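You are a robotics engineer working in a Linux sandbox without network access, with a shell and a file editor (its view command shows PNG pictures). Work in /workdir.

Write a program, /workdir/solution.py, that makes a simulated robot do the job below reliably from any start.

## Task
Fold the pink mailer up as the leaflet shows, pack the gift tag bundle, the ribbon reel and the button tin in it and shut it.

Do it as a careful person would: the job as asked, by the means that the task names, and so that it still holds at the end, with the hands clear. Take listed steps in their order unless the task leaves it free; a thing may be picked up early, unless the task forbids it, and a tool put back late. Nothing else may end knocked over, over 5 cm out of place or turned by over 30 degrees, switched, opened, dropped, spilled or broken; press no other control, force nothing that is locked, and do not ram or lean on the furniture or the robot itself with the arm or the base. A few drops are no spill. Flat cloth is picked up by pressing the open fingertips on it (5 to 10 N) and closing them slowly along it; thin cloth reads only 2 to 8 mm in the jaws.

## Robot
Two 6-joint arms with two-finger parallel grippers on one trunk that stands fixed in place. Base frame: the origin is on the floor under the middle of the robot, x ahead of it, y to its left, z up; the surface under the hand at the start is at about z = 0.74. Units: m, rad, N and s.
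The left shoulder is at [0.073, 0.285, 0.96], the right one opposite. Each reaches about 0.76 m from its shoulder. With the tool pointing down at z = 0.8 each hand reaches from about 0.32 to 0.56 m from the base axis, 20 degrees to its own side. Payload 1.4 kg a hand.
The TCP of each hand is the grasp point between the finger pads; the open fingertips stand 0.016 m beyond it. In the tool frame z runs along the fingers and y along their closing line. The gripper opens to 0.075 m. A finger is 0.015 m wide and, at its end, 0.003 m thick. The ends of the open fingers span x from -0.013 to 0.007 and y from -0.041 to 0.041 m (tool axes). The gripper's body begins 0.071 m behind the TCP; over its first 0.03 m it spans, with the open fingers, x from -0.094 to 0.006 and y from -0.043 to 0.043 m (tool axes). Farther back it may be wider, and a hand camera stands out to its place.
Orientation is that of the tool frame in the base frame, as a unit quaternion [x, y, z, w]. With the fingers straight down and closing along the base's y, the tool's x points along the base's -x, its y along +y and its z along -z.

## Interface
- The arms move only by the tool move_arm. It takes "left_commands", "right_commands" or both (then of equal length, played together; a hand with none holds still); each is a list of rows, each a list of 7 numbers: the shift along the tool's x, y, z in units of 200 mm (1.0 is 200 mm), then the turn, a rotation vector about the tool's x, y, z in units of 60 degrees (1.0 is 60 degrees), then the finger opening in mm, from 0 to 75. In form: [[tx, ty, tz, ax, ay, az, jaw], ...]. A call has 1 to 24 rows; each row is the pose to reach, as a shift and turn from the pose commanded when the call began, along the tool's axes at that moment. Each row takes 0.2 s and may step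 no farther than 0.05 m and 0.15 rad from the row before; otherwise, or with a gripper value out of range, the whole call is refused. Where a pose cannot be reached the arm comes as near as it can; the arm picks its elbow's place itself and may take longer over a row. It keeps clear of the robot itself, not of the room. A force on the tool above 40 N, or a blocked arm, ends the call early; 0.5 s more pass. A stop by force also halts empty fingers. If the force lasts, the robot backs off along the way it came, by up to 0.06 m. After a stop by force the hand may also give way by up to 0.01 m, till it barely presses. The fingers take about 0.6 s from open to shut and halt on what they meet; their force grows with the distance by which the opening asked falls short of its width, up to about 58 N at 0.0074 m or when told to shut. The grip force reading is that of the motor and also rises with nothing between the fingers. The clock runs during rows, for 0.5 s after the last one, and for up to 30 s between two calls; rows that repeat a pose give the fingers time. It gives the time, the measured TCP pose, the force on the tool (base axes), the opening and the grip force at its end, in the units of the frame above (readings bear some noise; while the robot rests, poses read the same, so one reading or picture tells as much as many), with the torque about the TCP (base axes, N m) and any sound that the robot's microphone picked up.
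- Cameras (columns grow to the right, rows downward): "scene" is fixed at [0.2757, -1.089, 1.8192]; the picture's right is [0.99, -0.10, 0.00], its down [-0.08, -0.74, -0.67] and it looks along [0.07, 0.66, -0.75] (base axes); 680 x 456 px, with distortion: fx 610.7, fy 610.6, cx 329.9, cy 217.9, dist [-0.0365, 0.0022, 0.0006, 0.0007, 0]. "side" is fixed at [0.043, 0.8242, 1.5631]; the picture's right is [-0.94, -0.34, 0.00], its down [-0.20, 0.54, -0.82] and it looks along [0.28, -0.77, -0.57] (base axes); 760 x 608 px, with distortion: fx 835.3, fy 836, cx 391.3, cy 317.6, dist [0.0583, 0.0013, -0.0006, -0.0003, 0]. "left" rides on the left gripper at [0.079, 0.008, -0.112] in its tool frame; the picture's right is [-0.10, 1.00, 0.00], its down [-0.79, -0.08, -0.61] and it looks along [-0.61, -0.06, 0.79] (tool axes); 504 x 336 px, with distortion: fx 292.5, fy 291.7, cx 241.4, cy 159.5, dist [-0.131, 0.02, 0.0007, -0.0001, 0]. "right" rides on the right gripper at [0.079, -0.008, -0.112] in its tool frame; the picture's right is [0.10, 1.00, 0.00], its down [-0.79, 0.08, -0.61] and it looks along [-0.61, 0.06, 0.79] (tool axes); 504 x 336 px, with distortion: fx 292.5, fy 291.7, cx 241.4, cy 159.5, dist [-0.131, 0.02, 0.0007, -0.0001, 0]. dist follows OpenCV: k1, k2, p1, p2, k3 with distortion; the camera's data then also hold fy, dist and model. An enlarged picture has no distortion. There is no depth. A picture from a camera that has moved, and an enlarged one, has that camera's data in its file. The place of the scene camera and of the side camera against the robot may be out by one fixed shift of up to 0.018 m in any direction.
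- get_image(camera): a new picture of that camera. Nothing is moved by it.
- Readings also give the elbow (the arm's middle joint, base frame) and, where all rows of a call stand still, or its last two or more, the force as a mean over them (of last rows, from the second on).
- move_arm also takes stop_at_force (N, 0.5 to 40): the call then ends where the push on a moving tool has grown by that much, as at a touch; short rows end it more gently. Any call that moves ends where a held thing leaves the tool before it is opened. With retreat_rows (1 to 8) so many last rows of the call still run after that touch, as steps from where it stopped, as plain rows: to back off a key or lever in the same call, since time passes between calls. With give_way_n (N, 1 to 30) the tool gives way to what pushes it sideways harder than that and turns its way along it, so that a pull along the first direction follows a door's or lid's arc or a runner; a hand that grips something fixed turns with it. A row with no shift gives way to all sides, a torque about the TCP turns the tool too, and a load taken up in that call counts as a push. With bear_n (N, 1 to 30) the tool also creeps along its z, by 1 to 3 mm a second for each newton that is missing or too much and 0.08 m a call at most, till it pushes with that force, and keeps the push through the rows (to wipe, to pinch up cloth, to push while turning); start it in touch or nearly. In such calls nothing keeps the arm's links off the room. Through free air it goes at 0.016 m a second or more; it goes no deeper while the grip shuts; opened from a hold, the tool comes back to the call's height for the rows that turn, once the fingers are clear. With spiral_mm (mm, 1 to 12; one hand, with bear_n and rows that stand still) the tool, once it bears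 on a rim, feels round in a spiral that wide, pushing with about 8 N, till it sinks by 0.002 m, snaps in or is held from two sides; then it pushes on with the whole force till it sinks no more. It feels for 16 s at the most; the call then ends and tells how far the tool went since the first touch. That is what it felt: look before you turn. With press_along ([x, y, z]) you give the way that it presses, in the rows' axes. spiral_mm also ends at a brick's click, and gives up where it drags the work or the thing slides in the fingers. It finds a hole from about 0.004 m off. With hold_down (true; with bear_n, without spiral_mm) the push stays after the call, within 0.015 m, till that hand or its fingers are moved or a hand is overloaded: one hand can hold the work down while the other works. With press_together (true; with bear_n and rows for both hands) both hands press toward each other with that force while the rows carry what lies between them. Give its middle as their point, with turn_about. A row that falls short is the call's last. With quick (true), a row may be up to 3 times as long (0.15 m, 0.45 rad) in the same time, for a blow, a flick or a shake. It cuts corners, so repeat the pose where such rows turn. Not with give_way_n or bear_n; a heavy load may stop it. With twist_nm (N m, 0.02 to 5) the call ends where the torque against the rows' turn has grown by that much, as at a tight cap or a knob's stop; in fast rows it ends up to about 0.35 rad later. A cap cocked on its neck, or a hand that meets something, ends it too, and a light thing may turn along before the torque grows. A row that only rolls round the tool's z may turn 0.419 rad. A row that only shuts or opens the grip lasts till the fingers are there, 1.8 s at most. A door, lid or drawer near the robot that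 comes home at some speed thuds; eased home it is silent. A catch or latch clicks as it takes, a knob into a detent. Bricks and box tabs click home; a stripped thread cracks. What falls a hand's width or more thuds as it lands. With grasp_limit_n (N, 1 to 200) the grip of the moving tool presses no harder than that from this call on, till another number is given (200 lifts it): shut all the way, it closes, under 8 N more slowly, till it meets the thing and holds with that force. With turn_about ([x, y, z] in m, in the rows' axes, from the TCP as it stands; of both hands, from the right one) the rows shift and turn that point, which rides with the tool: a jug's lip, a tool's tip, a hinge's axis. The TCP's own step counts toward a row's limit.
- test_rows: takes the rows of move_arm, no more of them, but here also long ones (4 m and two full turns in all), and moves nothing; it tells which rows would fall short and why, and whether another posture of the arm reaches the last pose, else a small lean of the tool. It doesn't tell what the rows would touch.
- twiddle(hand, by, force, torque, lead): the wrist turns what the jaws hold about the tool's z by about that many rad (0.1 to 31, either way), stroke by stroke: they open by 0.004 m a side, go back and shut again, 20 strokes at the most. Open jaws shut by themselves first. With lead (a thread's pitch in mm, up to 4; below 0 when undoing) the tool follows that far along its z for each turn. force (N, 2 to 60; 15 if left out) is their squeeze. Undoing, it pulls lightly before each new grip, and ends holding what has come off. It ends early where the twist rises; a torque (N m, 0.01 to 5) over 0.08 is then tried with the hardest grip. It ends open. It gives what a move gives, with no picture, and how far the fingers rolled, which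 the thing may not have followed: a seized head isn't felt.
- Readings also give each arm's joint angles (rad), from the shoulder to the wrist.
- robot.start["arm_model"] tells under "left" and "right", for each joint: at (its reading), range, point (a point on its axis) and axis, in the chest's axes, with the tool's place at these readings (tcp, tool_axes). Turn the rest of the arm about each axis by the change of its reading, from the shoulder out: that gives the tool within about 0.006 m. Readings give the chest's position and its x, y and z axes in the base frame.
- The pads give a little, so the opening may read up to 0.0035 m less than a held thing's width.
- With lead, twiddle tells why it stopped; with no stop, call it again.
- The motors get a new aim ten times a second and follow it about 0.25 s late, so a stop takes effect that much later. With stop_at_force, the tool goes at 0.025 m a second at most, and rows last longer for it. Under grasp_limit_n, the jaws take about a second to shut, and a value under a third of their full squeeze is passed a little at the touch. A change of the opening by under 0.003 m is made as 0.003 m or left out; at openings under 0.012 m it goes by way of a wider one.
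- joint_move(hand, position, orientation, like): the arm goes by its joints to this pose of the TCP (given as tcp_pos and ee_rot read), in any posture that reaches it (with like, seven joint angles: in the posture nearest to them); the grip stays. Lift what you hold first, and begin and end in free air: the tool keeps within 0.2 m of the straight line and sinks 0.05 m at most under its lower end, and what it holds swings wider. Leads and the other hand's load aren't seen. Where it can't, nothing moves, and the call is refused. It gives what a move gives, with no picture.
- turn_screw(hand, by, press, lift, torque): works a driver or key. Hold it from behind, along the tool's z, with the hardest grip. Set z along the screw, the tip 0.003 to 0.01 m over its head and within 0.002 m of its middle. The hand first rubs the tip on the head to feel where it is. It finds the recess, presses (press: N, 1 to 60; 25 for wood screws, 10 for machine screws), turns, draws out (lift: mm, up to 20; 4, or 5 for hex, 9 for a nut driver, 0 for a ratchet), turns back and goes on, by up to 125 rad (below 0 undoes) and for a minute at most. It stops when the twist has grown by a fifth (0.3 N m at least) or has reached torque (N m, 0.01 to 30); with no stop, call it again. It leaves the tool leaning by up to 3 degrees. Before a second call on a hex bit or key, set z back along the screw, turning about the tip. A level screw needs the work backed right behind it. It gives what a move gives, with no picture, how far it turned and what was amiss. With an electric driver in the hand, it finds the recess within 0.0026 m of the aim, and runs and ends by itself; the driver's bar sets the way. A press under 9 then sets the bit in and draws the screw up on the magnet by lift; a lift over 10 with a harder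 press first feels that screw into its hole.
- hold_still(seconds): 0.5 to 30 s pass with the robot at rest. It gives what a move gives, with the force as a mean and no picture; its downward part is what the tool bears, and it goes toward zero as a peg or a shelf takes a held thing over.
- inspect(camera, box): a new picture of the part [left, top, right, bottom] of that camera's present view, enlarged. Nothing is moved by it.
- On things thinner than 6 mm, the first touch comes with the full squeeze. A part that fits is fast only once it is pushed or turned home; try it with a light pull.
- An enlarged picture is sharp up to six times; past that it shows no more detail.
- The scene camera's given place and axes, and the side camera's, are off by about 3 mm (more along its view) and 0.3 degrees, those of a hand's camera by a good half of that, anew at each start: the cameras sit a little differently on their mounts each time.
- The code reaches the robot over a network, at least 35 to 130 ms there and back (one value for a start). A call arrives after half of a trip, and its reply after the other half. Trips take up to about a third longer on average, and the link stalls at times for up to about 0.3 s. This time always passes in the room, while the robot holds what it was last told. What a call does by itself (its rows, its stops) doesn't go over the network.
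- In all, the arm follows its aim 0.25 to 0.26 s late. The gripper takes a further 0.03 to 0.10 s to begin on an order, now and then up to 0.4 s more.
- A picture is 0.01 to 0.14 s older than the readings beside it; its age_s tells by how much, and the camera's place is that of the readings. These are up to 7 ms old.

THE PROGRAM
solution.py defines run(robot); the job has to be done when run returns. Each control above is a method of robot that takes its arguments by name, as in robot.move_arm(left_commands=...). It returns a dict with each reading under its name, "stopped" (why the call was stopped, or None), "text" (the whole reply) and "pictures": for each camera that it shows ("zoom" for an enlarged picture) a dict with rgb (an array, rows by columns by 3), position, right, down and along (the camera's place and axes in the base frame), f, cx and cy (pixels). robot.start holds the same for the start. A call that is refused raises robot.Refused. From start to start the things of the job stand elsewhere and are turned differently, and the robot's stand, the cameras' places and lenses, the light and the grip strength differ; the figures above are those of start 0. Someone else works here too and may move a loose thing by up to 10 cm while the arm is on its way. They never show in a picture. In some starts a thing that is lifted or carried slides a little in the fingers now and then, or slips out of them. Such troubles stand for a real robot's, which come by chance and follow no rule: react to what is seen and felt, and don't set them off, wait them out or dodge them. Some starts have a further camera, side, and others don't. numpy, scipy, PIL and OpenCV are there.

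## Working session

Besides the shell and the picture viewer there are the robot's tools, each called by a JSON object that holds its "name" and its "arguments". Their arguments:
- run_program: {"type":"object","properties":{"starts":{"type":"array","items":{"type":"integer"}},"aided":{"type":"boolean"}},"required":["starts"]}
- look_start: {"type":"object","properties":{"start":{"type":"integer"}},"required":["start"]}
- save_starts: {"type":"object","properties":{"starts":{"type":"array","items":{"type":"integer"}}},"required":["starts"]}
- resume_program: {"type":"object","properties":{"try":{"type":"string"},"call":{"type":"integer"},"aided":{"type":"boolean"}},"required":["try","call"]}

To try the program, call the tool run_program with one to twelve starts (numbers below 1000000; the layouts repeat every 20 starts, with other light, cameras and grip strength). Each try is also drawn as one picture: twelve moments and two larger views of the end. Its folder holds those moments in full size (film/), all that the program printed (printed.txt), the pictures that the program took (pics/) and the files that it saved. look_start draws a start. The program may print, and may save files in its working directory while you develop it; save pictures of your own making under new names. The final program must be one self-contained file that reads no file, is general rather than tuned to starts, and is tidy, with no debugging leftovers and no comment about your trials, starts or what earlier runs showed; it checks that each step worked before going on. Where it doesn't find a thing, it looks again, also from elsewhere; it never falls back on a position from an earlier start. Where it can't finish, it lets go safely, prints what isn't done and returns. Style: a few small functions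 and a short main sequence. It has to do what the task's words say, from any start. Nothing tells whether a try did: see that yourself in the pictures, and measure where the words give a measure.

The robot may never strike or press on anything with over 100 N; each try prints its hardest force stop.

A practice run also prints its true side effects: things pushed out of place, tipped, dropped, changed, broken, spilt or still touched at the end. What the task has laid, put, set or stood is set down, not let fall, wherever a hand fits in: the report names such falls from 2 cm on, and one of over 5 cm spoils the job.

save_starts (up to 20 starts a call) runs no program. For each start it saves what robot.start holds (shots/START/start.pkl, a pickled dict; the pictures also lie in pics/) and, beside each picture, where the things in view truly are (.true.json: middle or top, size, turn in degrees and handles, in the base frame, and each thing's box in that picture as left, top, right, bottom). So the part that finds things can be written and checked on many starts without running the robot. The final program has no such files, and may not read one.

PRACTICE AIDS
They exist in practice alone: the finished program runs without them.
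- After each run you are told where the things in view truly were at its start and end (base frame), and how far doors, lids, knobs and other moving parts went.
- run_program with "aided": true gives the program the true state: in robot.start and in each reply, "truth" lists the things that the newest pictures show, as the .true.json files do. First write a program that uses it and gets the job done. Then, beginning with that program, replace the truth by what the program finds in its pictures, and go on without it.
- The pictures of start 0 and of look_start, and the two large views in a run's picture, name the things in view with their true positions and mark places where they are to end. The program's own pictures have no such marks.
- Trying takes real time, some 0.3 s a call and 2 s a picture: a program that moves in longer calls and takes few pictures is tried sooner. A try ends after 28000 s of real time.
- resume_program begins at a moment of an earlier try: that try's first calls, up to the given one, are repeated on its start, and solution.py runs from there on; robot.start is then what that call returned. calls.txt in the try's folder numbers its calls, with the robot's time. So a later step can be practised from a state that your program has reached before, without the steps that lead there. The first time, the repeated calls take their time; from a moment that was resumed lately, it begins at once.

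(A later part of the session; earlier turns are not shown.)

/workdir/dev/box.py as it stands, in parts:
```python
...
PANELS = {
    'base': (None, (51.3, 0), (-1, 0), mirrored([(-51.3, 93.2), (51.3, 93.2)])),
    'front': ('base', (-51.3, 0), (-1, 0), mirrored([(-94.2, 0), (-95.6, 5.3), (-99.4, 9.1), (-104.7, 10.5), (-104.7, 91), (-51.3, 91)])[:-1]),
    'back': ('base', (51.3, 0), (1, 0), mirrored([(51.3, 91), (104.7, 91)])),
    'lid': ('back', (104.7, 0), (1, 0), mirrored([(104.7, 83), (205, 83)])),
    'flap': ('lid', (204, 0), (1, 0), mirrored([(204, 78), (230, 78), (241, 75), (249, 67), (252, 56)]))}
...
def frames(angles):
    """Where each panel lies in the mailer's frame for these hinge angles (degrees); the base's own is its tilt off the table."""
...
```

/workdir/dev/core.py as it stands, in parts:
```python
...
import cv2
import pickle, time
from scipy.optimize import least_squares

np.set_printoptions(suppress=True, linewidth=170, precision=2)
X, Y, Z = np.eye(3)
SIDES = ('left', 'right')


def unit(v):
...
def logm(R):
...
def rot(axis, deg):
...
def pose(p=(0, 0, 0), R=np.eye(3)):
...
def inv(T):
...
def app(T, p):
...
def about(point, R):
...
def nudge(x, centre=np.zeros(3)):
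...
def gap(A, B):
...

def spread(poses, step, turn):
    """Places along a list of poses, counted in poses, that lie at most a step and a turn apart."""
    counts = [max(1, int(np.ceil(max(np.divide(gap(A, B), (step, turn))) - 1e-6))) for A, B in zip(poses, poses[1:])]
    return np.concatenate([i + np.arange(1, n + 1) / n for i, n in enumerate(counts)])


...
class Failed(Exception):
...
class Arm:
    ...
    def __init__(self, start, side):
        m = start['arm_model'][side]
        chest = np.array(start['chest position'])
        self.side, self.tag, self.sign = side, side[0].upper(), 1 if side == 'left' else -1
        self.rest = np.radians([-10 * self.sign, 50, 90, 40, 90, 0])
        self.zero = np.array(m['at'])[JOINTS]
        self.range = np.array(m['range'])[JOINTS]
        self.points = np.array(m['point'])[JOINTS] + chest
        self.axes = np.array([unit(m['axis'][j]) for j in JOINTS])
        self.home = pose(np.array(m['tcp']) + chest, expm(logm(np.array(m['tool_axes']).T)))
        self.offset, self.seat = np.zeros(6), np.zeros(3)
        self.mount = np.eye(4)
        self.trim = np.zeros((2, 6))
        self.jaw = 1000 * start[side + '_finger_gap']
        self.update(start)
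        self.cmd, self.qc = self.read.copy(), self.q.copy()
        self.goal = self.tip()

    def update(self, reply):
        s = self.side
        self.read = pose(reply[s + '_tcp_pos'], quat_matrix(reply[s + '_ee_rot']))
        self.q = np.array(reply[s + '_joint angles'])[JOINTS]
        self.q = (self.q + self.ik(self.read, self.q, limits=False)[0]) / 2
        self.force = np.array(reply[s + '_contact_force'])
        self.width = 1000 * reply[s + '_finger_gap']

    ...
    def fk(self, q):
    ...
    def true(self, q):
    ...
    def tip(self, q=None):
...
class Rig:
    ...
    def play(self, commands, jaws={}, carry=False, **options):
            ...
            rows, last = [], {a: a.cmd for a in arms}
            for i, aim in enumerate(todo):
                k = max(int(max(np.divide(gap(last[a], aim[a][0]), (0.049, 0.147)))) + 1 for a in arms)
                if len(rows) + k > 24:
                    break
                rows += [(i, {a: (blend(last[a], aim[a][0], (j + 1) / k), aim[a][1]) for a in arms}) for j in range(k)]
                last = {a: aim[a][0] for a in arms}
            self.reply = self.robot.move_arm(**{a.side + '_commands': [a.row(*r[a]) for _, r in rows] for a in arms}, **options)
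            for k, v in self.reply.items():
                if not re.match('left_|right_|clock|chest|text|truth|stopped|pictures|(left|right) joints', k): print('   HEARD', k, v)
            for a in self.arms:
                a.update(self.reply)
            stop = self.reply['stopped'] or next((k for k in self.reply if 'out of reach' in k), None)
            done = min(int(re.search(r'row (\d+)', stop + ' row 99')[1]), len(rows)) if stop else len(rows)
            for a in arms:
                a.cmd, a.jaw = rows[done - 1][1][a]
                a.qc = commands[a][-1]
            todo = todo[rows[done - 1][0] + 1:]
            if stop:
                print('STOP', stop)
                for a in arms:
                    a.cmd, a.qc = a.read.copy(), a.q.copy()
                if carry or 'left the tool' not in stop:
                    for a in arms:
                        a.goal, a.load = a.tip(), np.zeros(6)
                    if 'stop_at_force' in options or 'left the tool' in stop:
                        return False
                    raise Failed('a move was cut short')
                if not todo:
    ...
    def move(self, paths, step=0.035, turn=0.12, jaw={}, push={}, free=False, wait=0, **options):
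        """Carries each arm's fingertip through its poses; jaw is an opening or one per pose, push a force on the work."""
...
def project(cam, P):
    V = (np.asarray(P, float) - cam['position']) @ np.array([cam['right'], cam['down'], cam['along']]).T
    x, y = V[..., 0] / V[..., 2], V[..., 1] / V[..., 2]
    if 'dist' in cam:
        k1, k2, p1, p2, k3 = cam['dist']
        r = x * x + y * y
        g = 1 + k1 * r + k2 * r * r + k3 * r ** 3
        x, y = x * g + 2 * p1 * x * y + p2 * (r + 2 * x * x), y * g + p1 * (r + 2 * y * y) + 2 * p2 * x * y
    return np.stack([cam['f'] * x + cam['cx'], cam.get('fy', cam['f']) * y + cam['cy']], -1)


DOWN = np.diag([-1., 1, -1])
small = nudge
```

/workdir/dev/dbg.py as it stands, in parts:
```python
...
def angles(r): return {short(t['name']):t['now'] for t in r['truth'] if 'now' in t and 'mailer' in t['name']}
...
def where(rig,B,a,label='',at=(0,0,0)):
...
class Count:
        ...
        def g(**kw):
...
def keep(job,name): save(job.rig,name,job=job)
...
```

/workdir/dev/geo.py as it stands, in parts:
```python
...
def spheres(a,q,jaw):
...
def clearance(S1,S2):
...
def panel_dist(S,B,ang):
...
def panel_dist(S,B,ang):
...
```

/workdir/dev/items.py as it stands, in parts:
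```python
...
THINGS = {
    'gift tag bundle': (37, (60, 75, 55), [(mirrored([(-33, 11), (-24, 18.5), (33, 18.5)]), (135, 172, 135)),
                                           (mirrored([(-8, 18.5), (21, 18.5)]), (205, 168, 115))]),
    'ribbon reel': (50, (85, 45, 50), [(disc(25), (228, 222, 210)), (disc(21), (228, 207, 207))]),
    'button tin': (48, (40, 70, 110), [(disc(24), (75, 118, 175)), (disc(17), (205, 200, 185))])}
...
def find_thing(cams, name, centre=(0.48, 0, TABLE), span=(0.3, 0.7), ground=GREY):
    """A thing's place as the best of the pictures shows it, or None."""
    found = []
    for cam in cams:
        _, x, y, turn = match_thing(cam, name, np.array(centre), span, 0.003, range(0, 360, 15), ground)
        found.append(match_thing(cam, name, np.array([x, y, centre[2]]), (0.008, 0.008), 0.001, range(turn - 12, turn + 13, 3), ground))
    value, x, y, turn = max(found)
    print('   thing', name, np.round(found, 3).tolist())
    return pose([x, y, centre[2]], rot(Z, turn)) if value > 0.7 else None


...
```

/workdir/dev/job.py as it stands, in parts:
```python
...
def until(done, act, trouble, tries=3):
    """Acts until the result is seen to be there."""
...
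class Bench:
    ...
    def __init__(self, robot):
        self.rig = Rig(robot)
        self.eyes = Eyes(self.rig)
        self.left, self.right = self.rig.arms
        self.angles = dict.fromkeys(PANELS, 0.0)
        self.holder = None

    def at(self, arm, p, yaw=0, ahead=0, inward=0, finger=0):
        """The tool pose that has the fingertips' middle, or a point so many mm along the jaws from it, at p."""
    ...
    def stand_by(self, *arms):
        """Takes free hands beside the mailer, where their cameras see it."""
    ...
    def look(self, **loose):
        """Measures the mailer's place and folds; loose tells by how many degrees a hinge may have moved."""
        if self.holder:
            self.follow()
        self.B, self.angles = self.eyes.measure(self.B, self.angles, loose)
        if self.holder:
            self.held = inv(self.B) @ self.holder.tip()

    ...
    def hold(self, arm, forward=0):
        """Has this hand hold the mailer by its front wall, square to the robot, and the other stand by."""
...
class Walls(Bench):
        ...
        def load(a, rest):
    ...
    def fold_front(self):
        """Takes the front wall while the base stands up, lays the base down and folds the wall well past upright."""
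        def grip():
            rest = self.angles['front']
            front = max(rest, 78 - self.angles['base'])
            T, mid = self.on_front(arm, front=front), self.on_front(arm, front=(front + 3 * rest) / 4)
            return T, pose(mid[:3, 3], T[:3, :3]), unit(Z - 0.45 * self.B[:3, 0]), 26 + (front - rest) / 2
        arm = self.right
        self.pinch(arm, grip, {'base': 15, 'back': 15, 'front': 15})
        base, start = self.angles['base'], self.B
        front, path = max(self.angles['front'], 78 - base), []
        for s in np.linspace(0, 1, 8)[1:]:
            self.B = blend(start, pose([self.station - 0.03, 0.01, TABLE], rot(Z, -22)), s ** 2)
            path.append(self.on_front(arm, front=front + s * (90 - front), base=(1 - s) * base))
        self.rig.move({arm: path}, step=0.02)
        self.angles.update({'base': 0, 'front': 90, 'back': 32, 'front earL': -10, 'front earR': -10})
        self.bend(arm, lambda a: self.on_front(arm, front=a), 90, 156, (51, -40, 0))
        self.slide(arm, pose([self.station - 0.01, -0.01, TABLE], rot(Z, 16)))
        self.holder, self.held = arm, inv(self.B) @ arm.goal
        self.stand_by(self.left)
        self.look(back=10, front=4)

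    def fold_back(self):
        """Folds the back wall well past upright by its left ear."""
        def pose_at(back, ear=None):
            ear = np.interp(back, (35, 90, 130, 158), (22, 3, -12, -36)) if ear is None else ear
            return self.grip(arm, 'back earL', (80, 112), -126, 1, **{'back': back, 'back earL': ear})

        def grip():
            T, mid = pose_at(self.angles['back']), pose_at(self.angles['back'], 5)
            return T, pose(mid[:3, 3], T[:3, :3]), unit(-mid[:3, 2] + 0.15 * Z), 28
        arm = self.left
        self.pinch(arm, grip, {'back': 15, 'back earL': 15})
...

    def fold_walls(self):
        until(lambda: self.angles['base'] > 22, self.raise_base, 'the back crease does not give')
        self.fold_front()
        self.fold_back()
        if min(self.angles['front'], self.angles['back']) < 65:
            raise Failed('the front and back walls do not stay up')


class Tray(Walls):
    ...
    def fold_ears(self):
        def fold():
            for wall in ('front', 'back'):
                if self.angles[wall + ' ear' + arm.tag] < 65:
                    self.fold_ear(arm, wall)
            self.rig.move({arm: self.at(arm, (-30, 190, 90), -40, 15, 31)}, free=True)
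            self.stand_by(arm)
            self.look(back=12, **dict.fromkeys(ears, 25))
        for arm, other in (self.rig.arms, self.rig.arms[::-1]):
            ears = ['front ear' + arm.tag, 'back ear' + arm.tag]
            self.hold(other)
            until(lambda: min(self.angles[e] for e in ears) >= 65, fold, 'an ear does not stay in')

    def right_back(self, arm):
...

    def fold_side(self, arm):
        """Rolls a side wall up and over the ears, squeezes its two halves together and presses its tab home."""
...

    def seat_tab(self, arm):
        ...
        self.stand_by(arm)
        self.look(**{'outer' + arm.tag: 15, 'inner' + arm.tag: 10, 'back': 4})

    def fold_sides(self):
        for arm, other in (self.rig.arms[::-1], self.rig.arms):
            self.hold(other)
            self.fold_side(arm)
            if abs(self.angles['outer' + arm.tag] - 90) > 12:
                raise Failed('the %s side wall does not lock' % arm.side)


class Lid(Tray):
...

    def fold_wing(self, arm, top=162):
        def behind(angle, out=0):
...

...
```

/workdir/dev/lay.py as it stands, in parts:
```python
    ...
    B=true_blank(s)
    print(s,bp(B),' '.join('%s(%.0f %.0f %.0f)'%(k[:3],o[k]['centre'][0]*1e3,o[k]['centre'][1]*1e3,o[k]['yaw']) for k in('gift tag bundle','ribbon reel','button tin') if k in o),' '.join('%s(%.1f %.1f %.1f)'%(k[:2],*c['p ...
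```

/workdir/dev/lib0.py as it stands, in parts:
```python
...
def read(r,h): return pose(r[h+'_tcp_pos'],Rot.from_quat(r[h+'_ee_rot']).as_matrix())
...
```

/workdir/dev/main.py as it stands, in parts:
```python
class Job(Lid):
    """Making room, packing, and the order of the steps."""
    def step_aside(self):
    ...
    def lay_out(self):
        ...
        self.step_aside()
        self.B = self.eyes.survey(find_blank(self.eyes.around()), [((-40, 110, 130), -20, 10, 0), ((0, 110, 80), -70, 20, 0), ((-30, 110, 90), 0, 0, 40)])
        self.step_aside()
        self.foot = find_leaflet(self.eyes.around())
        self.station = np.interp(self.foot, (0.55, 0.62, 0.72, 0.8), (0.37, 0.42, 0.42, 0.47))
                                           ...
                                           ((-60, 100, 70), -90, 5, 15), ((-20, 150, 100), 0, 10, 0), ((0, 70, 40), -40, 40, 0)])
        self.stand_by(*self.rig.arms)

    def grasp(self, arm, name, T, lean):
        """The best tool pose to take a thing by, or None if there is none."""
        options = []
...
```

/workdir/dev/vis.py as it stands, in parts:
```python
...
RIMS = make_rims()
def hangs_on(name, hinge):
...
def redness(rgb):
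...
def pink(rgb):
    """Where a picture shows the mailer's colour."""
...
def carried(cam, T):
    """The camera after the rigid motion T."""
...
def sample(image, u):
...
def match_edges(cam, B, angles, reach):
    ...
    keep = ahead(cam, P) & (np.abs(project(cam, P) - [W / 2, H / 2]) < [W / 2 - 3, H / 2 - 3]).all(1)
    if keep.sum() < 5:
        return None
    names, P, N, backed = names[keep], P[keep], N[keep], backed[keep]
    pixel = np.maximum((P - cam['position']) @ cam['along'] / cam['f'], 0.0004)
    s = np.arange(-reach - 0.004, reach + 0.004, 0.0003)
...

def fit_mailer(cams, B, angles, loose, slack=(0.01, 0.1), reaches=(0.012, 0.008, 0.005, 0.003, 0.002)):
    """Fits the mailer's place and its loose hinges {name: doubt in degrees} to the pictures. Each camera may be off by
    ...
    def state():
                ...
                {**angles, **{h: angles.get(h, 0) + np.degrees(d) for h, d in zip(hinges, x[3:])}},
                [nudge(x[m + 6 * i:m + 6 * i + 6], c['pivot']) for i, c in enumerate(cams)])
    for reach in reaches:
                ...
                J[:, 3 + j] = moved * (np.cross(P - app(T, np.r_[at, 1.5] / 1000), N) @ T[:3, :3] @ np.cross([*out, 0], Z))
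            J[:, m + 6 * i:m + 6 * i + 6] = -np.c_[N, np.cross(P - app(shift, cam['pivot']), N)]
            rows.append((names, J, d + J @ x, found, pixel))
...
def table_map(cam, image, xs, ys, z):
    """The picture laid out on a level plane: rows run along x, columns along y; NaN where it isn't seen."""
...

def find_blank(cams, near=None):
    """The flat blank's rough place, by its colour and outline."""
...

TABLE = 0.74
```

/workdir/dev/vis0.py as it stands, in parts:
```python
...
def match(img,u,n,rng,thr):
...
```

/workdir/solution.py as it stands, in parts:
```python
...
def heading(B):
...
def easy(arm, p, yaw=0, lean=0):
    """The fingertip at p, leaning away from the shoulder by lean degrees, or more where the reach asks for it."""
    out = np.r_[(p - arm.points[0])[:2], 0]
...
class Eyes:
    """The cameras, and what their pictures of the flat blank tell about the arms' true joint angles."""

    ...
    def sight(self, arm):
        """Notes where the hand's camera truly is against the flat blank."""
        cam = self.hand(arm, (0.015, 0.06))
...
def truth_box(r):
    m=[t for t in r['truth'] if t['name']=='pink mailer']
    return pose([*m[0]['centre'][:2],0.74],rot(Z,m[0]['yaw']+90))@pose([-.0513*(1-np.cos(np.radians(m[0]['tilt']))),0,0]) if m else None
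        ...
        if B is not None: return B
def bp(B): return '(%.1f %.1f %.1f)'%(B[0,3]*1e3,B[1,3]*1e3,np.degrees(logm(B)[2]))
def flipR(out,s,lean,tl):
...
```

View /tmp/m.png

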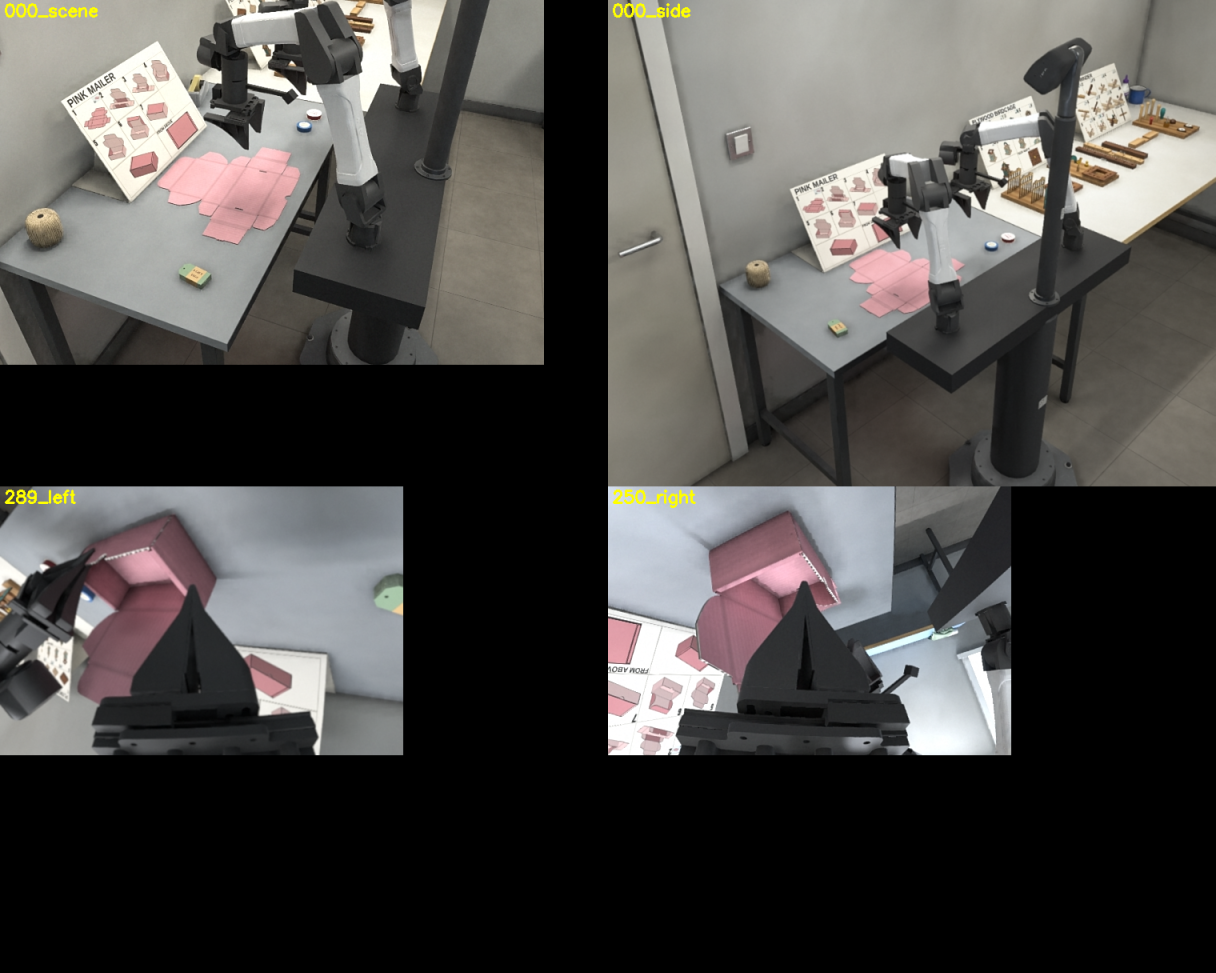

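```bash
cd /workdir/dev; python3 - <<'E'
import re
s=open('vis.py').read()
# match_edges: dark points are hidden
s=s.replace('''    if keep.sum() < 5:
        return None
    names, P, N, backed = names[keep], P[keep], N[keep], backed[keep]
''','''    keep &= sample(cam['hint'], project(cam, P - 0.003 * N)[None])[0] != HIDDEN
    if keep.sum() < 5:
        return None
    names, P, N, backed = names[keep], P[keep], N[keep], backed[keep]
''')
i=s.index('def find_blank')
s=s[:i]+'''def find_mailer(cams, angles, near=None):
    """The mailer's rough place, by its colour and outline."""
    cell, n = 0.004, 80
    centre, span, turns = ((0.42, 0, TABLE), (0.3, 0.4), np.arange(-180, 180, 4)) if near is None else (
        near[:3, 3], (0.13, 0.13), heading(near) + np.arange(-40, 41, 2))
    xs, ys = (c + np.arange(-s - n * cell, s + n * cell, cell) for c, s in zip(centre, span))
    maps = [np.nan_to_num(table_map(cam, cam['hint'], xs, ys, TABLE)) for cam in cams]
    corners = [app(T, np.c_[PANELS[name][3], [1.5] * len(PANELS[name][3])] / 1000) for name, T in frames(angles).items()]
    best = (-np.inf,)
    for turn in turns:
        score = 0
        for cam, hints in zip(cams, maps):
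            eye, shape = cam['position'] - centre, np.zeros((2 * n + 1, 2 * n + 1), np.float32)
            for P in corners:
                P = P @ rot(Z, turn).T
                shadow = eye + (P - eye) * eye[2] / (eye[2] - P[:, 2:]).clip(0.02)
                cv2.fillPoly(shape, [np.int32((shadow[:, 1::-1] / cell + n) * 16)], 1, shift=4)
            score = score + cv2.matchTemplate(hints, 1.6 * shape - 0.6 * cv2.dilate(shape, np.ones((9, 9))), cv2.TM_CCORR)
        _, value, _, (j, i) = cv2.minMaxLoc(score)
        best = max(best, (value, xs[i + n], ys[j + n], turn))
    return pose([best[1], best[2], TABLE], rot(Z, best[3]))


def prepared(cam, shift, doubt):
    """A picture with its camera at its corrected place, and what the searches need of it."""
    cam = carried({**cam, **{k: np.array(cam[k], float) for k in ('position', 'right', 'down', 'along')}}, shift)
    red, mask = redness(cam['rgb']), pink(cam['rgb'])
    hint = np.where(mask, 1, np.where(cv2.blur(cam['rgb'], (3, 3)).max(2) < 55, HIDDEN, -0.6)).astype(np.float32)
    return {**cam, 'red': red, 'hint': hint, 'level': np.median(red[mask]) if mask.any() else 40, 'doubt': doubt}


def tally(share, hinge='base'):
    """How many edge points were found on the panels that hang on a hinge, and how many were looked for."""
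    return np.sum([(0, 1)] + [counts for name, counts in share.items() if hangs_on(name, hinge)], 0)
'''
s=s.replace("c['pivot']","c['position']").replace("cam['pivot']","cam['position']")
s="TABLE = 0.74\nHIDDEN = -0.125\n\n\n"+s
open('vis.py','w').write('\n\n'+s)
c=open('core.py').read()
c=c.replace("\n\nDOWN = np.diag([-1., 1, -1])\nsmall = nudge\n","")
c=c.replace("SIDES = ('left', 'right')\n","SIDES = ('left', 'right')\nDOWN = np.diag([-1., 1, -1])\n")
c=c.replace('''def spread(poses''','''def heading(T):
    return np.degrees(logm(T)[2])


def spread(poses''')
c=c.replace("import pickle, time\n","").replace("np.set_printoptions(suppress=True, linewidth=170, precision=2)\n","")
c=c.replace('''            for k, v in self.reply.items():
                if not re.match('left_|right_|clock|chest|text|truth|stopped|pictures|(left|right) joints', k): print('   HEARD', k, v)
''','').replace("                print('STOP', stop)\n","")
open('core.py','w').write(c)
E
cat > cal.py <<'E'


def easy(arm, p, yaw=0, lean=0):
    """The fingertip at p, leaning away from the shoulder by lean degrees, or more where the reach asks for it."""
    out = np.r_[(p - arm.points[0])[:2], 0]
    lean = np.clip((np.linalg.norm(out) + 0.5 * (p[2] - TABLE) - 0.44) / 0.0042, lean, 55)
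    return pose(p, rot(np.cross(out, Z), lean) @ rot(Z, yaw) @ DOWN)


class Eyes:
    """The cameras, and what their pictures of the flat blank tell about the arms' true joint angles."""

    FAR = (0.025, 0.016, 0.01, 0.006, 0.004, 0.002, 0.002)

    def __init__(self, rig):
        self.rig = rig
        self.fixed = {k: prepared(c, np.eye(4), None) for k, c in rig.robot.start['pictures'].items() if k not in SIDES}
        self.shift = {k: np.eye(4) for k in self.fixed}
        self.doubt = (0.012, 0.006)
        self.views, self.places = [], []

    def hand(self, arm, doubt=(0.002, 0.008)):
        cam = self.rig.robot.get_image(camera=arm.side)['pictures'][arm.side]
        return prepared(cam, arm.true(arm.q) @ arm.mount @ inv(arm.read), doubt)

    def zooms(self, B, angles):
        """Enlarged pictures of the mailer from the fixed cameras."""
        P = np.concatenate([app(B @ T, RIMS[name][0]) for name, T in frames(angles).items()])
        cams = {}
        for name, cam in self.fixed.items():
            u = project(carried(cam, self.shift[name]), P)
            box = np.array([u.min(0) - 20, u.max(0) + 20]).clip(0, cam['red'].shape[::-1])
            if np.ptp(box, axis=0).min() > 50:
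                cam = self.rig.robot.inspect(camera=name, box=[int(x) for x in box.ravel()])['pictures']['zoom']
                cams[name] = prepared(cam, self.shift[name], self.doubt)
        return cams

    def around(self):
        whole = [prepared(self.rig.robot.get_image(camera=k)['pictures'][k], T, self.doubt) for k, T in self.shift.items()]
        return whole + [self.hand(a) for a in self.rig.arms]

    def close(self, B, angles):
        return [*self.zooms(B, angles).values()] + [self.hand(a) for a in self.rig.arms]

    def measure(self, B, angles, before, loose):
        """The mailer's place and folds. The search starts from what is expected, then from folds partway
        back to those before, then from wherever the mailer has got to."""
        def attempt(B, s):
            guess = {h: a + s * (before[h] - a) * (loose.get(h, 0) > 5) for h, a in angles.items()}
            if all(gap(B, P)[0] > 0.003 or max(abs(guess[h] - g[h]) for h in g) > 5 for P, g in tried):
                tried.append((B, guess))
                place, now, _, _, share = fit_mailer(cams, B, guess, loose, reaches=self.FAR[1:])
                counts = np.array([tally(share, h) for h in ('base', *loose) if loose.get(h, 9) > 5])
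                fits.append((np.dot(counts[0], [1.4, -0.4]), min((counts[:, 0] + 5) / (counts[:, 1] + 5)), place, now))
        cams, tried, fits = self.close(B, angles), [], []
        for moved in (False, True):
            for s in (0, 0.25, 0.5, 0.75, 1, -0.25):
                attempt(B, s)
                _, share, place, now = max(fits, key=lambda f: f[0])
                if share > 0.7:
                    break
            if share > 0.45 or moved:
                return place, now
            B = find_mailer(self.around(), now, B)
            cams, tried, fits = self.close(B, now), [], []
            attempt(place, 0)

    def against_blank(self, cam, B, keep_turn=False):
        """The correction of a camera that makes its picture show the flat blank at B, and how sure it is; or None."""
        found = find_mailer([cam], {}, B)
        for guess in (B, pose(found[:3, 3], B[:3, :3]) if keep_turn else found):
            _, _, (shift,), info, share = fit_mailer([cam], guess, {}, {}, (1e-6, 1e-6), self.FAR)
            good, every = tally(share)
            if good > 50 and good > 0.55 * every:
                turn = np.kron(np.eye(2), guess[:3, :3])
                return B @ inv(guess) @ shift, turn.T @ np.linalg.inv(info)[3:, 3:] @ turn
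        return None

    def sight(self, arm):
        """Notes where the hand's camera truly is against the flat blank."""
        cam, B = self.hand(arm, (0.015, 0.06)), self.places[-1]
        seen = self.against_blank(cam, B)
        if seen:
            shift, doubt = inv(B) @ seen[0], seen[1] + np.diag(np.repeat([0.0007, 0.003], 3) ** 2)
            self.views.append((arm, arm.q, len(self.places) - 1, shift @ arm.true(arm.q) @ arm.mount,
                               app(shift, cam['position']), np.linalg.inv(np.linalg.cholesky(doubt))))

    def calibrate(self):
        """Finds the joints' offsets, the cameras' seats and the blank's places that best explain all sights; gives each sight's misfit."""
        arms, start = self.rig.arms, list(self.places)
        sigma = np.r_[np.tile(np.r_[0.01, 0.012, 0.012, 0.05, 0.04, 0.03, 0.012, 0.012, 0.008, [0.0016] * 3, [0.003] * 3], 2),
                      np.tile([0.03, 0.03, 0.1], len(start))]

        def misfit(x):
            x = x * sigma
            for arm, part in zip(arms, x[:30].reshape(2, 15)):
                arm.offset, arm.seat, arm.mount = part[:6], part[6:9], nudge(part[9:], np.array([0.079, 0, -0.112]))
            self.places = [nudge(np.r_[d[:2], 0, 0, 0, d[2]], B[:3, 3]) @ B for d, B in zip(x[30:].reshape(-1, 3), start)]
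            out = [x / sigma]
            for arm, q, k, T, pivot, weight in self.views:
                D = inv(self.places[k]) @ arm.true(q) @ arm.mount @ inv(T)
                out.append(weight @ np.r_[app(D, pivot) - pivot, logm(D)])
            return np.concatenate(out)
        rest = misfit(least_squares(misfit, np.zeros(len(sigma)), loss='soft_l1', f_scale=2).x)
        for arm in arms:
            arm.goal = arm.tip()
        return np.sqrt((rest[len(sigma):].reshape(-1, 6) ** 2).mean(1))

    def survey(self, B, views):
        """Looks at the flat blank from several sides with both hands, sets all cameras right by it and gives its place."""
        self.places.append(B)
        for p, yaw, lean, inward in views:
            poses = {a: easy(a, B[:3, 3] + np.multiply(p, [1, a.sign, 1]) / 1000, yaw * a.sign, lean) for a in self.rig.arms}
            self.rig.move({a: about(T[:3, 3], rot(X, -inward * a.sign)) @ T for a, T in poses.items()}, free=True)
            old = len(self.views)
            for a in self.rig.arms:
                self.sight(a)
            if self.calibrate()[old:].max(initial=0) > 5:
                self.places.append(self.places[-1])
                self.views[old:] = [(*v[:2], len(self.places) - 1, *v[3:]) for v in self.views[old:]]
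                if self.calibrate()[old:].max() > 5:
                    del self.views[old:], self.places[-1]
                    self.calibrate()
            B = self.places[-1]
        return B

    def align(self, B):
        """Sets the fixed cameras right by the flat blank at B."""
        self.doubt = (0.012, 0.006)
        for name, cam in self.zooms(B, {}).items():
            seen = self.against_blank(cam, B, keep_turn=True)
            if seen:
                self.shift[name] = seen[0] @ self.shift[name]
        self.doubt = (0.001, 0.001)
E
sed -n 1,12p items.py
```

```text
def disc(r):
    return [r * np.array([np.cos(a), np.sin(a)]) for a in np.arange(32) * np.pi / 16]


# Per thing: its width in the jaws, the colour of its sides, and the shapes (mm) and colours on its top.
TALL = 0.016
GREY, PINK = (140, 142, 145), (200, 140, 152)
THINGS = {
    'gift tag bundle': (37, (60, 75, 55), [(mirrored([(-33, 11), (-24, 18.5), (33, 18.5)]), (135, 172, 135)),
                                           (mirrored([(-8, 18.5), (21, 18.5)]), (205, 168, 115))]),
```

```bash
cd /workdir/dev; python3 - <<'E'
s=open('job.py').read()
s=s.replace('''        self.angles = dict.fromkeys(PANELS, 0.0)
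        self.holder = None
''','''        self.angles, self.seen = dict.fromkeys(PANELS, 0.0), dict.fromkeys(PANELS, 0.0)
        self.free = [name for name in PANELS if not name.startswith(('base', 'top'))]
        self.holder = None
''')
s=s.replace('''        self.B, self.angles = self.eyes.measure(self.B, self.angles, loose)
''','''        self.B, self.angles = self.eyes.measure(self.B, self.angles, self.seen, {**dict.fromkeys(self.free, 2), **loose})
        self.seen = dict(self.angles)
''')
s=s.replace('''    def fold_walls(self):
        until(lambda: self.angles['base'] > 22, self.raise_base, 'the back crease does not give')
        self.fold_front()
        self.fold_back()
        if min(self.angles['front'], self.angles['back']) < 65:
            raise Failed('the front and back walls do not stay up')
''','''    def fold_walls(self):
        if self.angles['front'] < 65:
            until(lambda: self.angles['base'] > 22, self.raise_base, 'the back crease does not give')
            self.fold_front()
        until(lambda: self.angles['back'] > 65, self.fold_back, 'the back wall does not stay up', 2)
''')
s=s.replace('''        def fold():
            for wall in ('front', 'back'):''','''        def fold():
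            self.hold(other)
            for wall in ('front', 'back'):''')
s=s.replace('''            self.hold(other)
            until(lambda: min(self.angles[e]''','''            until(lambda: min(self.angles[e]''')
s=s.replace('''        self.look(**{'outer' + arm.tag: 15, 'inner' + arm.tag: 10, 'back': 4})

    def fold_sides(self):
        for arm, other in (self.rig.arms[::-1], self.rig.arms):
            self.hold(other)
            self.fold_side(arm)
            if abs(self.angles['outer' + arm.tag] - 90) > 12:
                raise Failed('the %s side wall does not lock' % arm.side)
''','''        self.look(**{'outer' + arm.tag: 15, 'top' + arm.tag: 6, 'inner' + arm.tag: 10, 'back': 4})

    def fold_sides(self):
        def fold():
            self.hold(other)
            self.fold_side(arm)
        for arm, other in (self.rig.arms[::-1], self.rig.arms):
            until(lambda: self.angles['outer' + arm.tag] > 78, fold, 'the %s side wall does not lock' % arm.side, 1)
            locked = [name + arm.tag for name in ('outer', 'top', 'inner', 'front ear', 'back ear')]
            self.angles.update(dict.fromkeys(locked, 90))
            self.free = [name for name in self.free if name not in locked]
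''')
s=s.replace('''        for arm, other in (self.rig.arms, self.rig.arms[::-1]):
            self.hold(other, 0.02)
            self.look(lid=4, **{'wing' + arm.tag: 6})
            until(lambda: self.angles['wing' + arm.tag] > 83, lambda: self.fold_wing(arm), 'a wing does not stay in')
''','''        def fold():
            self.hold(other, 0.02)
            self.fold_wing(arm)
        for arm, other in (self.rig.arms, self.rig.arms[::-1]):
            until(lambda: self.angles['wing' + arm.tag] > 83, fold, 'a wing does not stay in')
''')
open('job.py','w').write(s)
m=open('main.py').read()
m=m.replace('''self.eyes.survey(find_blank(self.eyes.around()), [((-40, 110, 130), -20, 10, 0), ((0, 110, 80), -70, 20, 0), ((-30, 110, 90), 0, 0, 40)])
        self.step_aside()
''','''self.eyes.survey(find_mailer(self.eyes.around(), {}), [((-40, 110, 130), -20, 10, 0), ((0, 110, 80), -70, 20, 0), ((-30, 110, 90), 0, 0, 40)])
        self.step_aside()
        self.eyes.align(self.B)
''')
m=m.replace('''        self.stand_by(*self.rig.arms)

    def grasp''','''        self.stand_by(*self.rig.arms)
        self.eyes.align(self.B)

    def grasp''')
m+='''
    def withdraw(self):
        """Opens both hands and lifts them clear."""
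        for arm in self.rig.arms:
            try:
                self.rig.move({arm: arm.tip()}, jaw={arm: max(arm.width + 10, 25)}, wait=2)
                self.rig.move({arm: easy(arm, np.r_[arm.goal[:2, 3], max(arm.goal[2, 3], 0.93)])}, step=0.02)
            except (Failed, self.rig.robot.Refused):
                pass


def run(robot):
    job = Job(robot)
    steps = job.steps()
    try:
        while steps:
            steps[0][1]()
            del steps[0]
    except (Failed, robot.Refused) as trouble:
        job.withdraw()
        print('Stopped: %s. Not done: %s.' % (trouble, ', '.join(name for name, _ in steps)))
'''
open('main.py','w').write(m)
i=open('items.py').read()
i=i.replace("    print('   thing', name, np.round(found, 3).tolist())\n","")
open('items.py','w').write(i)
E
cat > dbg.py <<'E'


# ---------------- dev harness ----------------
import pickle, os, sys, glob, json, time, traceback
np.set_printoptions(suppress=True, linewidth=170, precision=2)
TRUTH={};CLOCK=[0,0]
def log(*a):
    with open('log.txt','a') as f: print('%4d'%CLOCK[1],*a,file=f)
def bp(B): return '(%.1f %.1f %.1f)'%(B[0,3]*1e3,B[1,3]*1e3,heading(B))
def truth_box():
    m=TRUTH.get('pink mailer')
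    return pose([*m['centre'][:2],0.74],rot(Z,m['yaw']+90))@pose([-.0513*(1-np.cos(np.radians(m['tilt']))),0,0]) if m else None
def short(n): return ''.join(w[0].upper() if w in('left','right') else w[:2] for w in n.split()[2:] if w not in('wall',))
KEY={'fr':'front','ba':'back','li':'lid','tufl':'flap'}
for t in'LR': KEY.update({t+'frea':'front ear'+t,t+'baea':'back ear'+t,t+'ou':'outer'+t,t+'to':'top'+t,t+'in':'inner'+t,t+'liwi':'wing'+t})
def true_angles():
    o={KEY.get(short(n),n):t['now'] for n,t in TRUTH.items() if 'now' in t and 'mailer' in n}
    if 'pink mailer' in TRUTH: o['base']=TRUTH['pink mailer']['tilt']
    return o
def abbr(h): return h.replace('front ear','fe').replace('back ear','be').replace('outer','o').replace('inner','i').replace('wing','w').replace('top','t')
def caller(n=2):
    names=[f.name for f in traceback.extract_stack()[:-n] if f.name not in('<lambda>','until','g','w','move','play','run','<module>','stroke','<listcomp>','<dictcomp>')]
    return '/'.join(names[-2:])
class Count:
    def __init__(s,robot): s.r=robot;s.start=robot.start;s.Refused=robot.Refused
    def __getattr__(s,k):
        f=getattr(s.r,k)
        def g(**kw):
            try: r=f(**kw)
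            except s.Refused as e: log('REFUSED',k,e);raise
            CLOCK[1]+=1;CLOCK[0]=r.get('clock',CLOCK[0])
            if k in('get_image','inspect'): TRUTH.update({t['name']:t for t in r.get('truth',[])})
            else:
                s.last=r
                if r.get('stopped'): log('STOP',caller(),r['stopped'][:90])
                for key,v in r.items():
                    if not re.match('left_|right_|clock|chest|text|truth|stopped|pictures|(left|right) joints',key): log('HEARD',caller(),key,str(v)[:80])
            return r
        return g
OWN=('Arm','Rig','Eyes','Job')
class _P(pickle.Pickler):
    def persistent_id(s,o):
        if isinstance(o,Count): return 'robot'
        if isinstance(o,type) and o.__name__ in OWN: return o.__name__
    def reducer_override(s,o):
        if type(o).__name__ in OWN: return object.__new__,(type(o),),o.__dict__
        return NotImplemented
def state(r): return [r.get('clock',0)/1000]+[x for s in SIDES for x in (*r[s+'_joint angles'],*r[s+'_tcp_pos'])]
STEP=[0]
def keep(job,label=''):
    c=job.rig.robot
    if not hasattr(c.__dict__.get('last'),'get'): return
    name='ck%d_%d'%(STEP[0],CLOCK[1]);reply,job.rig.reply=job.rig.reply,None
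    with open(name+'.pkl','wb') as f: _P(f).dump((job,STEP[0],CLOCK[1]))
    job.rig.reply=reply
    json.dump(state({**c.last,'clock':CLOCK[0]}),open(name+'.json','w'));log('CK',name,label,'t=%.0f'%CLOCK[0])
def take(c):
    me=np.array(state(c.start))
    d,f=min((np.abs(np.array(json.load(open(f)))-me).sum(),f) for f in sorted(glob.glob('/workdir/runs/*/ck*.json'))[::-1])
    class U(pickle.Unpickler):
        def persistent_load(s,k): return c if k=='robot' else globals()[k]
    job,STEP[0],CLOCK[1]=U(open(f[:-4]+'pkl','rb')).load();log('RESUMED',f,'%.4f'%d)
    return job
def hook(cls,name,after):
    f=getattr(cls,name)
    def w(*a,**k):
        r=f(*a,**k);after(r,*a,**k);return r
    setattr(cls,name,w)
def slim(c): return {**{k:v for k,v in c.items() if k not in('red','hint','rgb')},'jpg':cv2.imencode('.jpg',c['rgb'],[cv2.IMWRITE_JPEG_QUALITY,97,cv2.IMWRITE_JPEG_SAMPLING_FACTOR,0x111111])[1]}
CAMS=[]
def _close(f):
    def w(self,*a):
        TRUTH.clear();CAMS[:]=f(self,*a);return list(CAMS)
    return w
Eyes.close=_close(Eyes.close)
def measured(r,self,B0,angles,before,loose):
    B,ang=r;Bt,at=truth_box(),true_angles();s='look %s %s'%(caller(),bp(B))
    d=inv(B0)@B
    if gap(B0,B)[0]>.004 or abs(heading(d))>1.5: s+=' moved'+bp(d)
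    if Bt is not None:
        if not hasattr(self,'gauge'): self.gauge=B@inv(Bt)
        s+=' err'+bp(inv(self.gauge@Bt)@B)
    for h in ang:
        if loose.get(h,0)>2.5 or abs(ang[h]-at.get(h,ang[h]))>6: s+=' %s=%.0f/%s'%(abbr(h),ang[h],'%.0f'%at[h] if h in at else '?')
    log(s)
    with open('look%04d.pkl'%CLOCK[1],'wb') as f: pickle.dump(dict(cams=[slim(c) for c in CAMS],prior=(B0,dict(angles),dict(before),loose),fit=r,Bt=Bt,at=at,gauge=getattr(self,'gauge',None),who=caller(),things={n:TRUTH.get(n) for n in THINGS}),f)
hook(Eyes,'measure',measured)
def aligned(r,self,B):
    Bt=truth_box()
    if Bt is not None: self.gauge=B@inv(Bt)
    log('align',bp(B),'true',Bt is not None and bp(Bt),{k:(app(T,self.fixed[k]['position'])-self.fixed[k]['position']).__mul__(1000).round().tolist() for k,T in self.shift.items()})
hook(Eyes,'align',aligned)
MIS=[]
hook(Eyes,'calibrate',lambda r,self:MIS.__setitem__(slice(None),r))
hook(Eyes,'survey',lambda r,self,*a:log('survey',len(self.places),np.round(MIS,1),[(np.degrees(a.offset).round(1).tolist(),(a.seat*1000).round().tolist()) for a in self.rig.arms]))
_find=find_thing
def find_thing(cams,name,*a,**k):
    T=_find(cams,name,*a,**k);t=TRUTH.get(name)
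    log('thing',caller(1),name.split()[1],T is not None and bp(T),t and '(%.1f %.1f %.0f) z%.0f'%(t['centre'][0]*1e3,t['centre'][1]*1e3,t.get('yaw',0),t['centre'][2]*1e3-740))
    return T
def where(job,a,label=''):
    B=job.B;log('  ',label,a.tag,'tip',(app(inv(B),a.tip()[:3,3])*1000).round(1),'err',(B[:3,:3].T@(a.tip()-a.goal)[:3,3]*1000).round(1),'F',(B[:3,:3].T@a.force).round(1),'w%.1f'%a.width)
hook(Bench,'pinch',lambda r,self,arm,*a:where(self,arm,'pinched '+caller()))
def _pre(cls,name):
    f=getattr(cls,name)
    def w(self,*a,**k):
        keep(self,name);return f(self,*a,**k)
    setattr(cls,name,w)
for cls,name in((Walls,'fold_back'),(Tray,'fold_side'),(Lid,'fold_wing')): _pre(cls,name)
UNTIL=[99]
def run(robot):
    c=Count(robot);t0=time.time()
    job=take(c) if robot.start.get('clock',0)>1 else Job(c)
    steps=job.steps();end='done'
    try:
        while STEP[0]<min(len(steps),UNTIL[0]):
            keep(job,steps[STEP[0]][0]);steps[STEP[0]][1]();STEP[0]+=1
        keep(job,'end')
    except (Failed,robot.Refused) as e:
        end='FAILED %s @ %s'%(e,'/'.join(f.name for f in traceback.extract_tb(e.__traceback__)[1:] if f.name not in('<lambda>','until','w')))
    except Exception: end='CRASH '+traceback.format_exc()[-500:]
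    TRUTH.clear()
    for k in job.eyes.fixed: c.get_image(camera=k)
    log(end,'t=%.0f real=%.0f'%(CLOCK[0],time.time()-t0),' '.join('%s=%.0f'%(abbr(h),v) for h,v in true_angles().items()))
    print(end[:200])
E
cat > mk.sh <<'E'
#!/bin/bash
# dev build: mk.sh [extra.py ...]; final build: mk.sh final
cd /workdir/dev
if [ "$1" = final ]; then cat core.py box.py vis.py items.py cal.py job.py main.py > /workdir/solution.py
else cat core.py box.py vis.py items.py cal.py job.py main.py dbg.py "$@" > /workdir/solution.py; fi
E
cat > off.py <<'E'
import pickle,sys,glob,time
for f in('core','box','vis','items','cal','job','main','geo'): exec(compile(open('/workdir/dev/%s.py'%f).read(),f+'.py','exec'))
np.set_printoptions(suppress=True, linewidth=170, precision=2)
def bp(B): return '(%.1f %.1f %.1f)'%(B[0,3]*1e3,B[1,3]*1e3,heading(B))
class FakeRobot:
    start=pickle.load(open('/workdir/shots/1/start.pkl','rb'));Refused=KeyError
    def hold_still(seconds): pass
rig=Rig(FakeRobot);L,R=rig.arms
E
sed -i '1i\\n' box.py; head -3 box.py
cat > dry.py <<'E'
# offline dry run: python3 dry.py foot [first step] ; reports the least clearances per routine
exec(open('/workdir/dev/off.py').read())
import traceback,collections
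FOOT=float(sys.argv[1]);EDGE=FOOT-.405
REP=collections.OrderedDict();SWEPT=[];ROWS=[0]
Arm.lag=lambda s,q:np.zeros((2,6))
STIFF=STIFF*1e6
def who():
    n=[f.name for f in traceback.extract_stack() if f.filename in('job.py','main.py','cal.py') and f.name not in('<lambda>','until','fold','stroke')]
    return '/'.join(n[-2:]) if n[-1] in('stand_by','pinch','release','slide','bend','step_aside','roll') else n[-1]
def play(self,commands,jaws={},carry=False,**o):
    w=who();rep=REP.setdefault(w,{});n=len(next(iter(commands.values())));ROWS[0]+=n+2.5
    for i in range(n):
        for a,q in commands.items():
            step=np.degrees(np.abs(q[i]-a.q).max());rep['jump']=min(rep.get('jump',(99,))[0],30-step),a.tag
            a.q=a.qc=q[i];a.jaw=jaws[a][i] if a in jaws else a.jaw;a.width=max(a.jaw,3 if 'stow' not in w else job.thing-1.5);a.read=a.cmd=a.fk(a.q)
        if i%2 and i<n-1: continue
        SS={a:spheres(a,a.q,a.jaw) for a in self.arms}
        def note(k,v,txt):
            if v<rep.get(k,(1e9,))[0]: rep[k]=(v,txt)
        d,p,r=clearance(SS[L][0],SS[R][0]);note('arms',d*1000-22,SS[L][1][p]+'/'+SS[R][1][r])
        for a in commands:
            S,lab=SS[a];lab=np.array(lab);m=np.degrees(np.minimum(a.q-a.range[:,0],a.range[:,1]-a.q));note('joint',m.min(),a.tag+'J%d'%(m.argmin()+1))
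            note('askew',10-np.degrees(gap(a.tip(),a.goal)[1]) if i==n-1 else 99,a.tag)
            h=np.where(lab!='finger',(S[:,2]-S[:,3]-.74)*1000,999);note('table',h.min()-10,a.tag+lab[h.argmin()])
            h=(np.hypot(np.maximum(S[:,0]-.15,0),np.maximum(np.abs(S[:,2]-.895)-.025,0))-S[:,3])*1000;note('slab',h.min()-20,a.tag+lab[h.argmin()])
            h=((FOOT-S[:,0])*.883+(S[:,2]-.74)*.47-S[:,3])*1000;note('leaf',h.min(),a.tag+lab[h.argmin()])
            SWEPT.append(S[S[:,2]-S[:,3]<.74+.030])
            if o.get('_free') or w.endswith(('stand_by','step_aside')):
                for pn,d in panel_dist(S,job.B,job.angles).items():
                    if not w.endswith('stand_by') or i>0: note('box',d.min(),a.tag+lab[d.argmin()]+':'+pn)
        if hasattr(job,'B') and job.angles['front']>0:
            P=np.concatenate([app(job.B@T,RIMS[k][0]) for k,T in frames(job.angles).items()]);note('boxleaf',(((FOOT-P[:,0])*.883+(P[:,2]-.74)*.47)*1000).min(),'')
            P=P[P[:,2]<.76];SWEPT.append(np.c_[P[::3],np.zeros(len(P[::3]))]);note('edge',(job.B[0,3]-EDGE)*1000-30,'')
    return True
Rig.play=play
_move=Rig.move
def move(self,paths,*a,**k):
    if k.get('free'): k['_free']=True
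    return _move(self,paths,*a,**k)
Rig.move=move
Rig.settle=lambda *a,**k:None
Eyes.measure=lambda s,B,angles,before,loose:(B,dict(angles))
Eyes.sight=lambda s,a:None
Eyes.calibrate=lambda s:np.zeros(0)
Eyes.align=Eyes.around=lambda *a:None
find_mailer=lambda *a:pose([float(sys.argv[2]) if len(sys.argv)>2 else EDGE+.1,float(sys.argv[3]) if len(sys.argv)>3 else -.05,TABLE],rot(Z,float(sys.argv[4]) if len(sys.argv)>4 else 15))
find_leaflet=lambda c:FOOT
job=Job(FakeRobot);L,R=job.rig.arms
WORLD={n:pose([x,y,TABLE],rot(Z,t)) for n,(x,y,t) in zip(THINGS,((EDGE+.2,.35,40),(EDGE+.1,-.36,0),(EDGE+.22,-.42,0)))};IN=set()
Job.find=lambda s,n:(WORLD[n],L if WORLD[n][1,3]>0 else R)
Job.sight=lambda s,a,n,T:T
Job.packed=lambda s,n:n in IN
_stow,_shove=Job.stow,Job.shove
def stow(s,n,v):
    s.thing=THINGS[n][0];T=WORLD[n];_stow(s,n,v)
    if WORLD[n] is T: IN.add(n)
def shove(s,a,n,T,t): print('shove',n,T[:2,3],t);_shove(s,a,n,T,t);WORLD[n]=pose([*t,TABLE],T[:3,:3])
Job.stow,Job.shove=stow,shove
SW={}
try:
    for name,f in job.steps():
        SWEPT.clear();f();SW[name]=np.concatenate(SWEPT)
except Failed as e: print('FAILED',e,[f.name for f in traceback.extract_tb(e.__traceback__)])
for w,rep in REP.items():
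    s=' '.join('%s=%.0f(%s)'%(k,*v) for k,v in rep.items() if v[0]<dict(joint=9,askew=5,jump=10).get(k,15))
    if s: print('%-26s'%w,s)
print('rows',ROWS[0],'->',ROWS[0]*.2,'s')
pickle.dump(SW,open('/tmp/swept_%s.pkl'%sys.argv[1],'wb'))
E
time python3 dry.py 0.655
```

```text
def mirrored(half):Traceback (most recent call last):
  File "/workdir/dev/dry.py", line 63, in <module>
    SWEPT.clear();f();SW[name]=np.concatenate(SWEPT)
                  ~^^
  File "main.py", line 80, in lay_out
    self.step_aside()
    ~~~~~~~~~~~~~~~^^
  File "main.py", line 7, in step_aside
    self.rig.move({a: pose([0.29, 0.3 * a.sign, 0.95], DOWN) for a in self.rig.arms}, jaw={a: 70 for a in self.rig.arms}, free=True)
    ~~~~~~~~~~~~~^^^^^^^^^^^^^^^^^^^^^^^^^^^^^^^^^^^^^^^^^^^^^^^^^^^^^^^^^^^^^^^^^^^^^^^^^^^^^^^^^^^^^^^^^^^^^^^^^^^^^^^^^^^^^^^^^^^
  File "/workdir/dev/dry.py", line 40, in move
    return _move(self,paths,*a,**k)
  File "core.py", line 263, in move
    ok = self.play(commands, jaws, **options)
  File "/workdir/dev/dry.py", line 30, in play
    for pn,d in panel_dist(S,job.B,job.angles).items():
                             ^^^^^
AttributeError: 'Job' object has no attribute 'B'

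real	0m0.770s
user	0m0.717s
sys	0m0.093s
```

```bash
cd /workdir/dev; sed -i "s/^job=Job(FakeRobot);L,R=job.rig.arms/job=Job(FakeRobot);L,R=job.rig.arms;job.B=find_mailer()/" dry.py; time python3 dry.py 0.655
```

```text
survey                     arms=6(finger/finger)
flip                       joint=9(RJ4)
raise_base                 arms=14(rail/finger) box=14(Rfinger:front)
fold_front                 boxleaf=8()
fold_front/bend            table=-7(Rrail)
let_go/release             arms=4(finger/finger)
seat_tab                   arms=12(rail/finger) box=-1(Rfinger:flap)
stow/stand_by              box=-4(Rfinger:flap)
start_flap                 arms=3(finger/finger)
fold_flap                  arms=12(j5/finger) joint=9(RJ4)
rows 2248.0 -> 449.6 s
real	0m8.841s
user	0m8.941s
sys	0m0.068s
```

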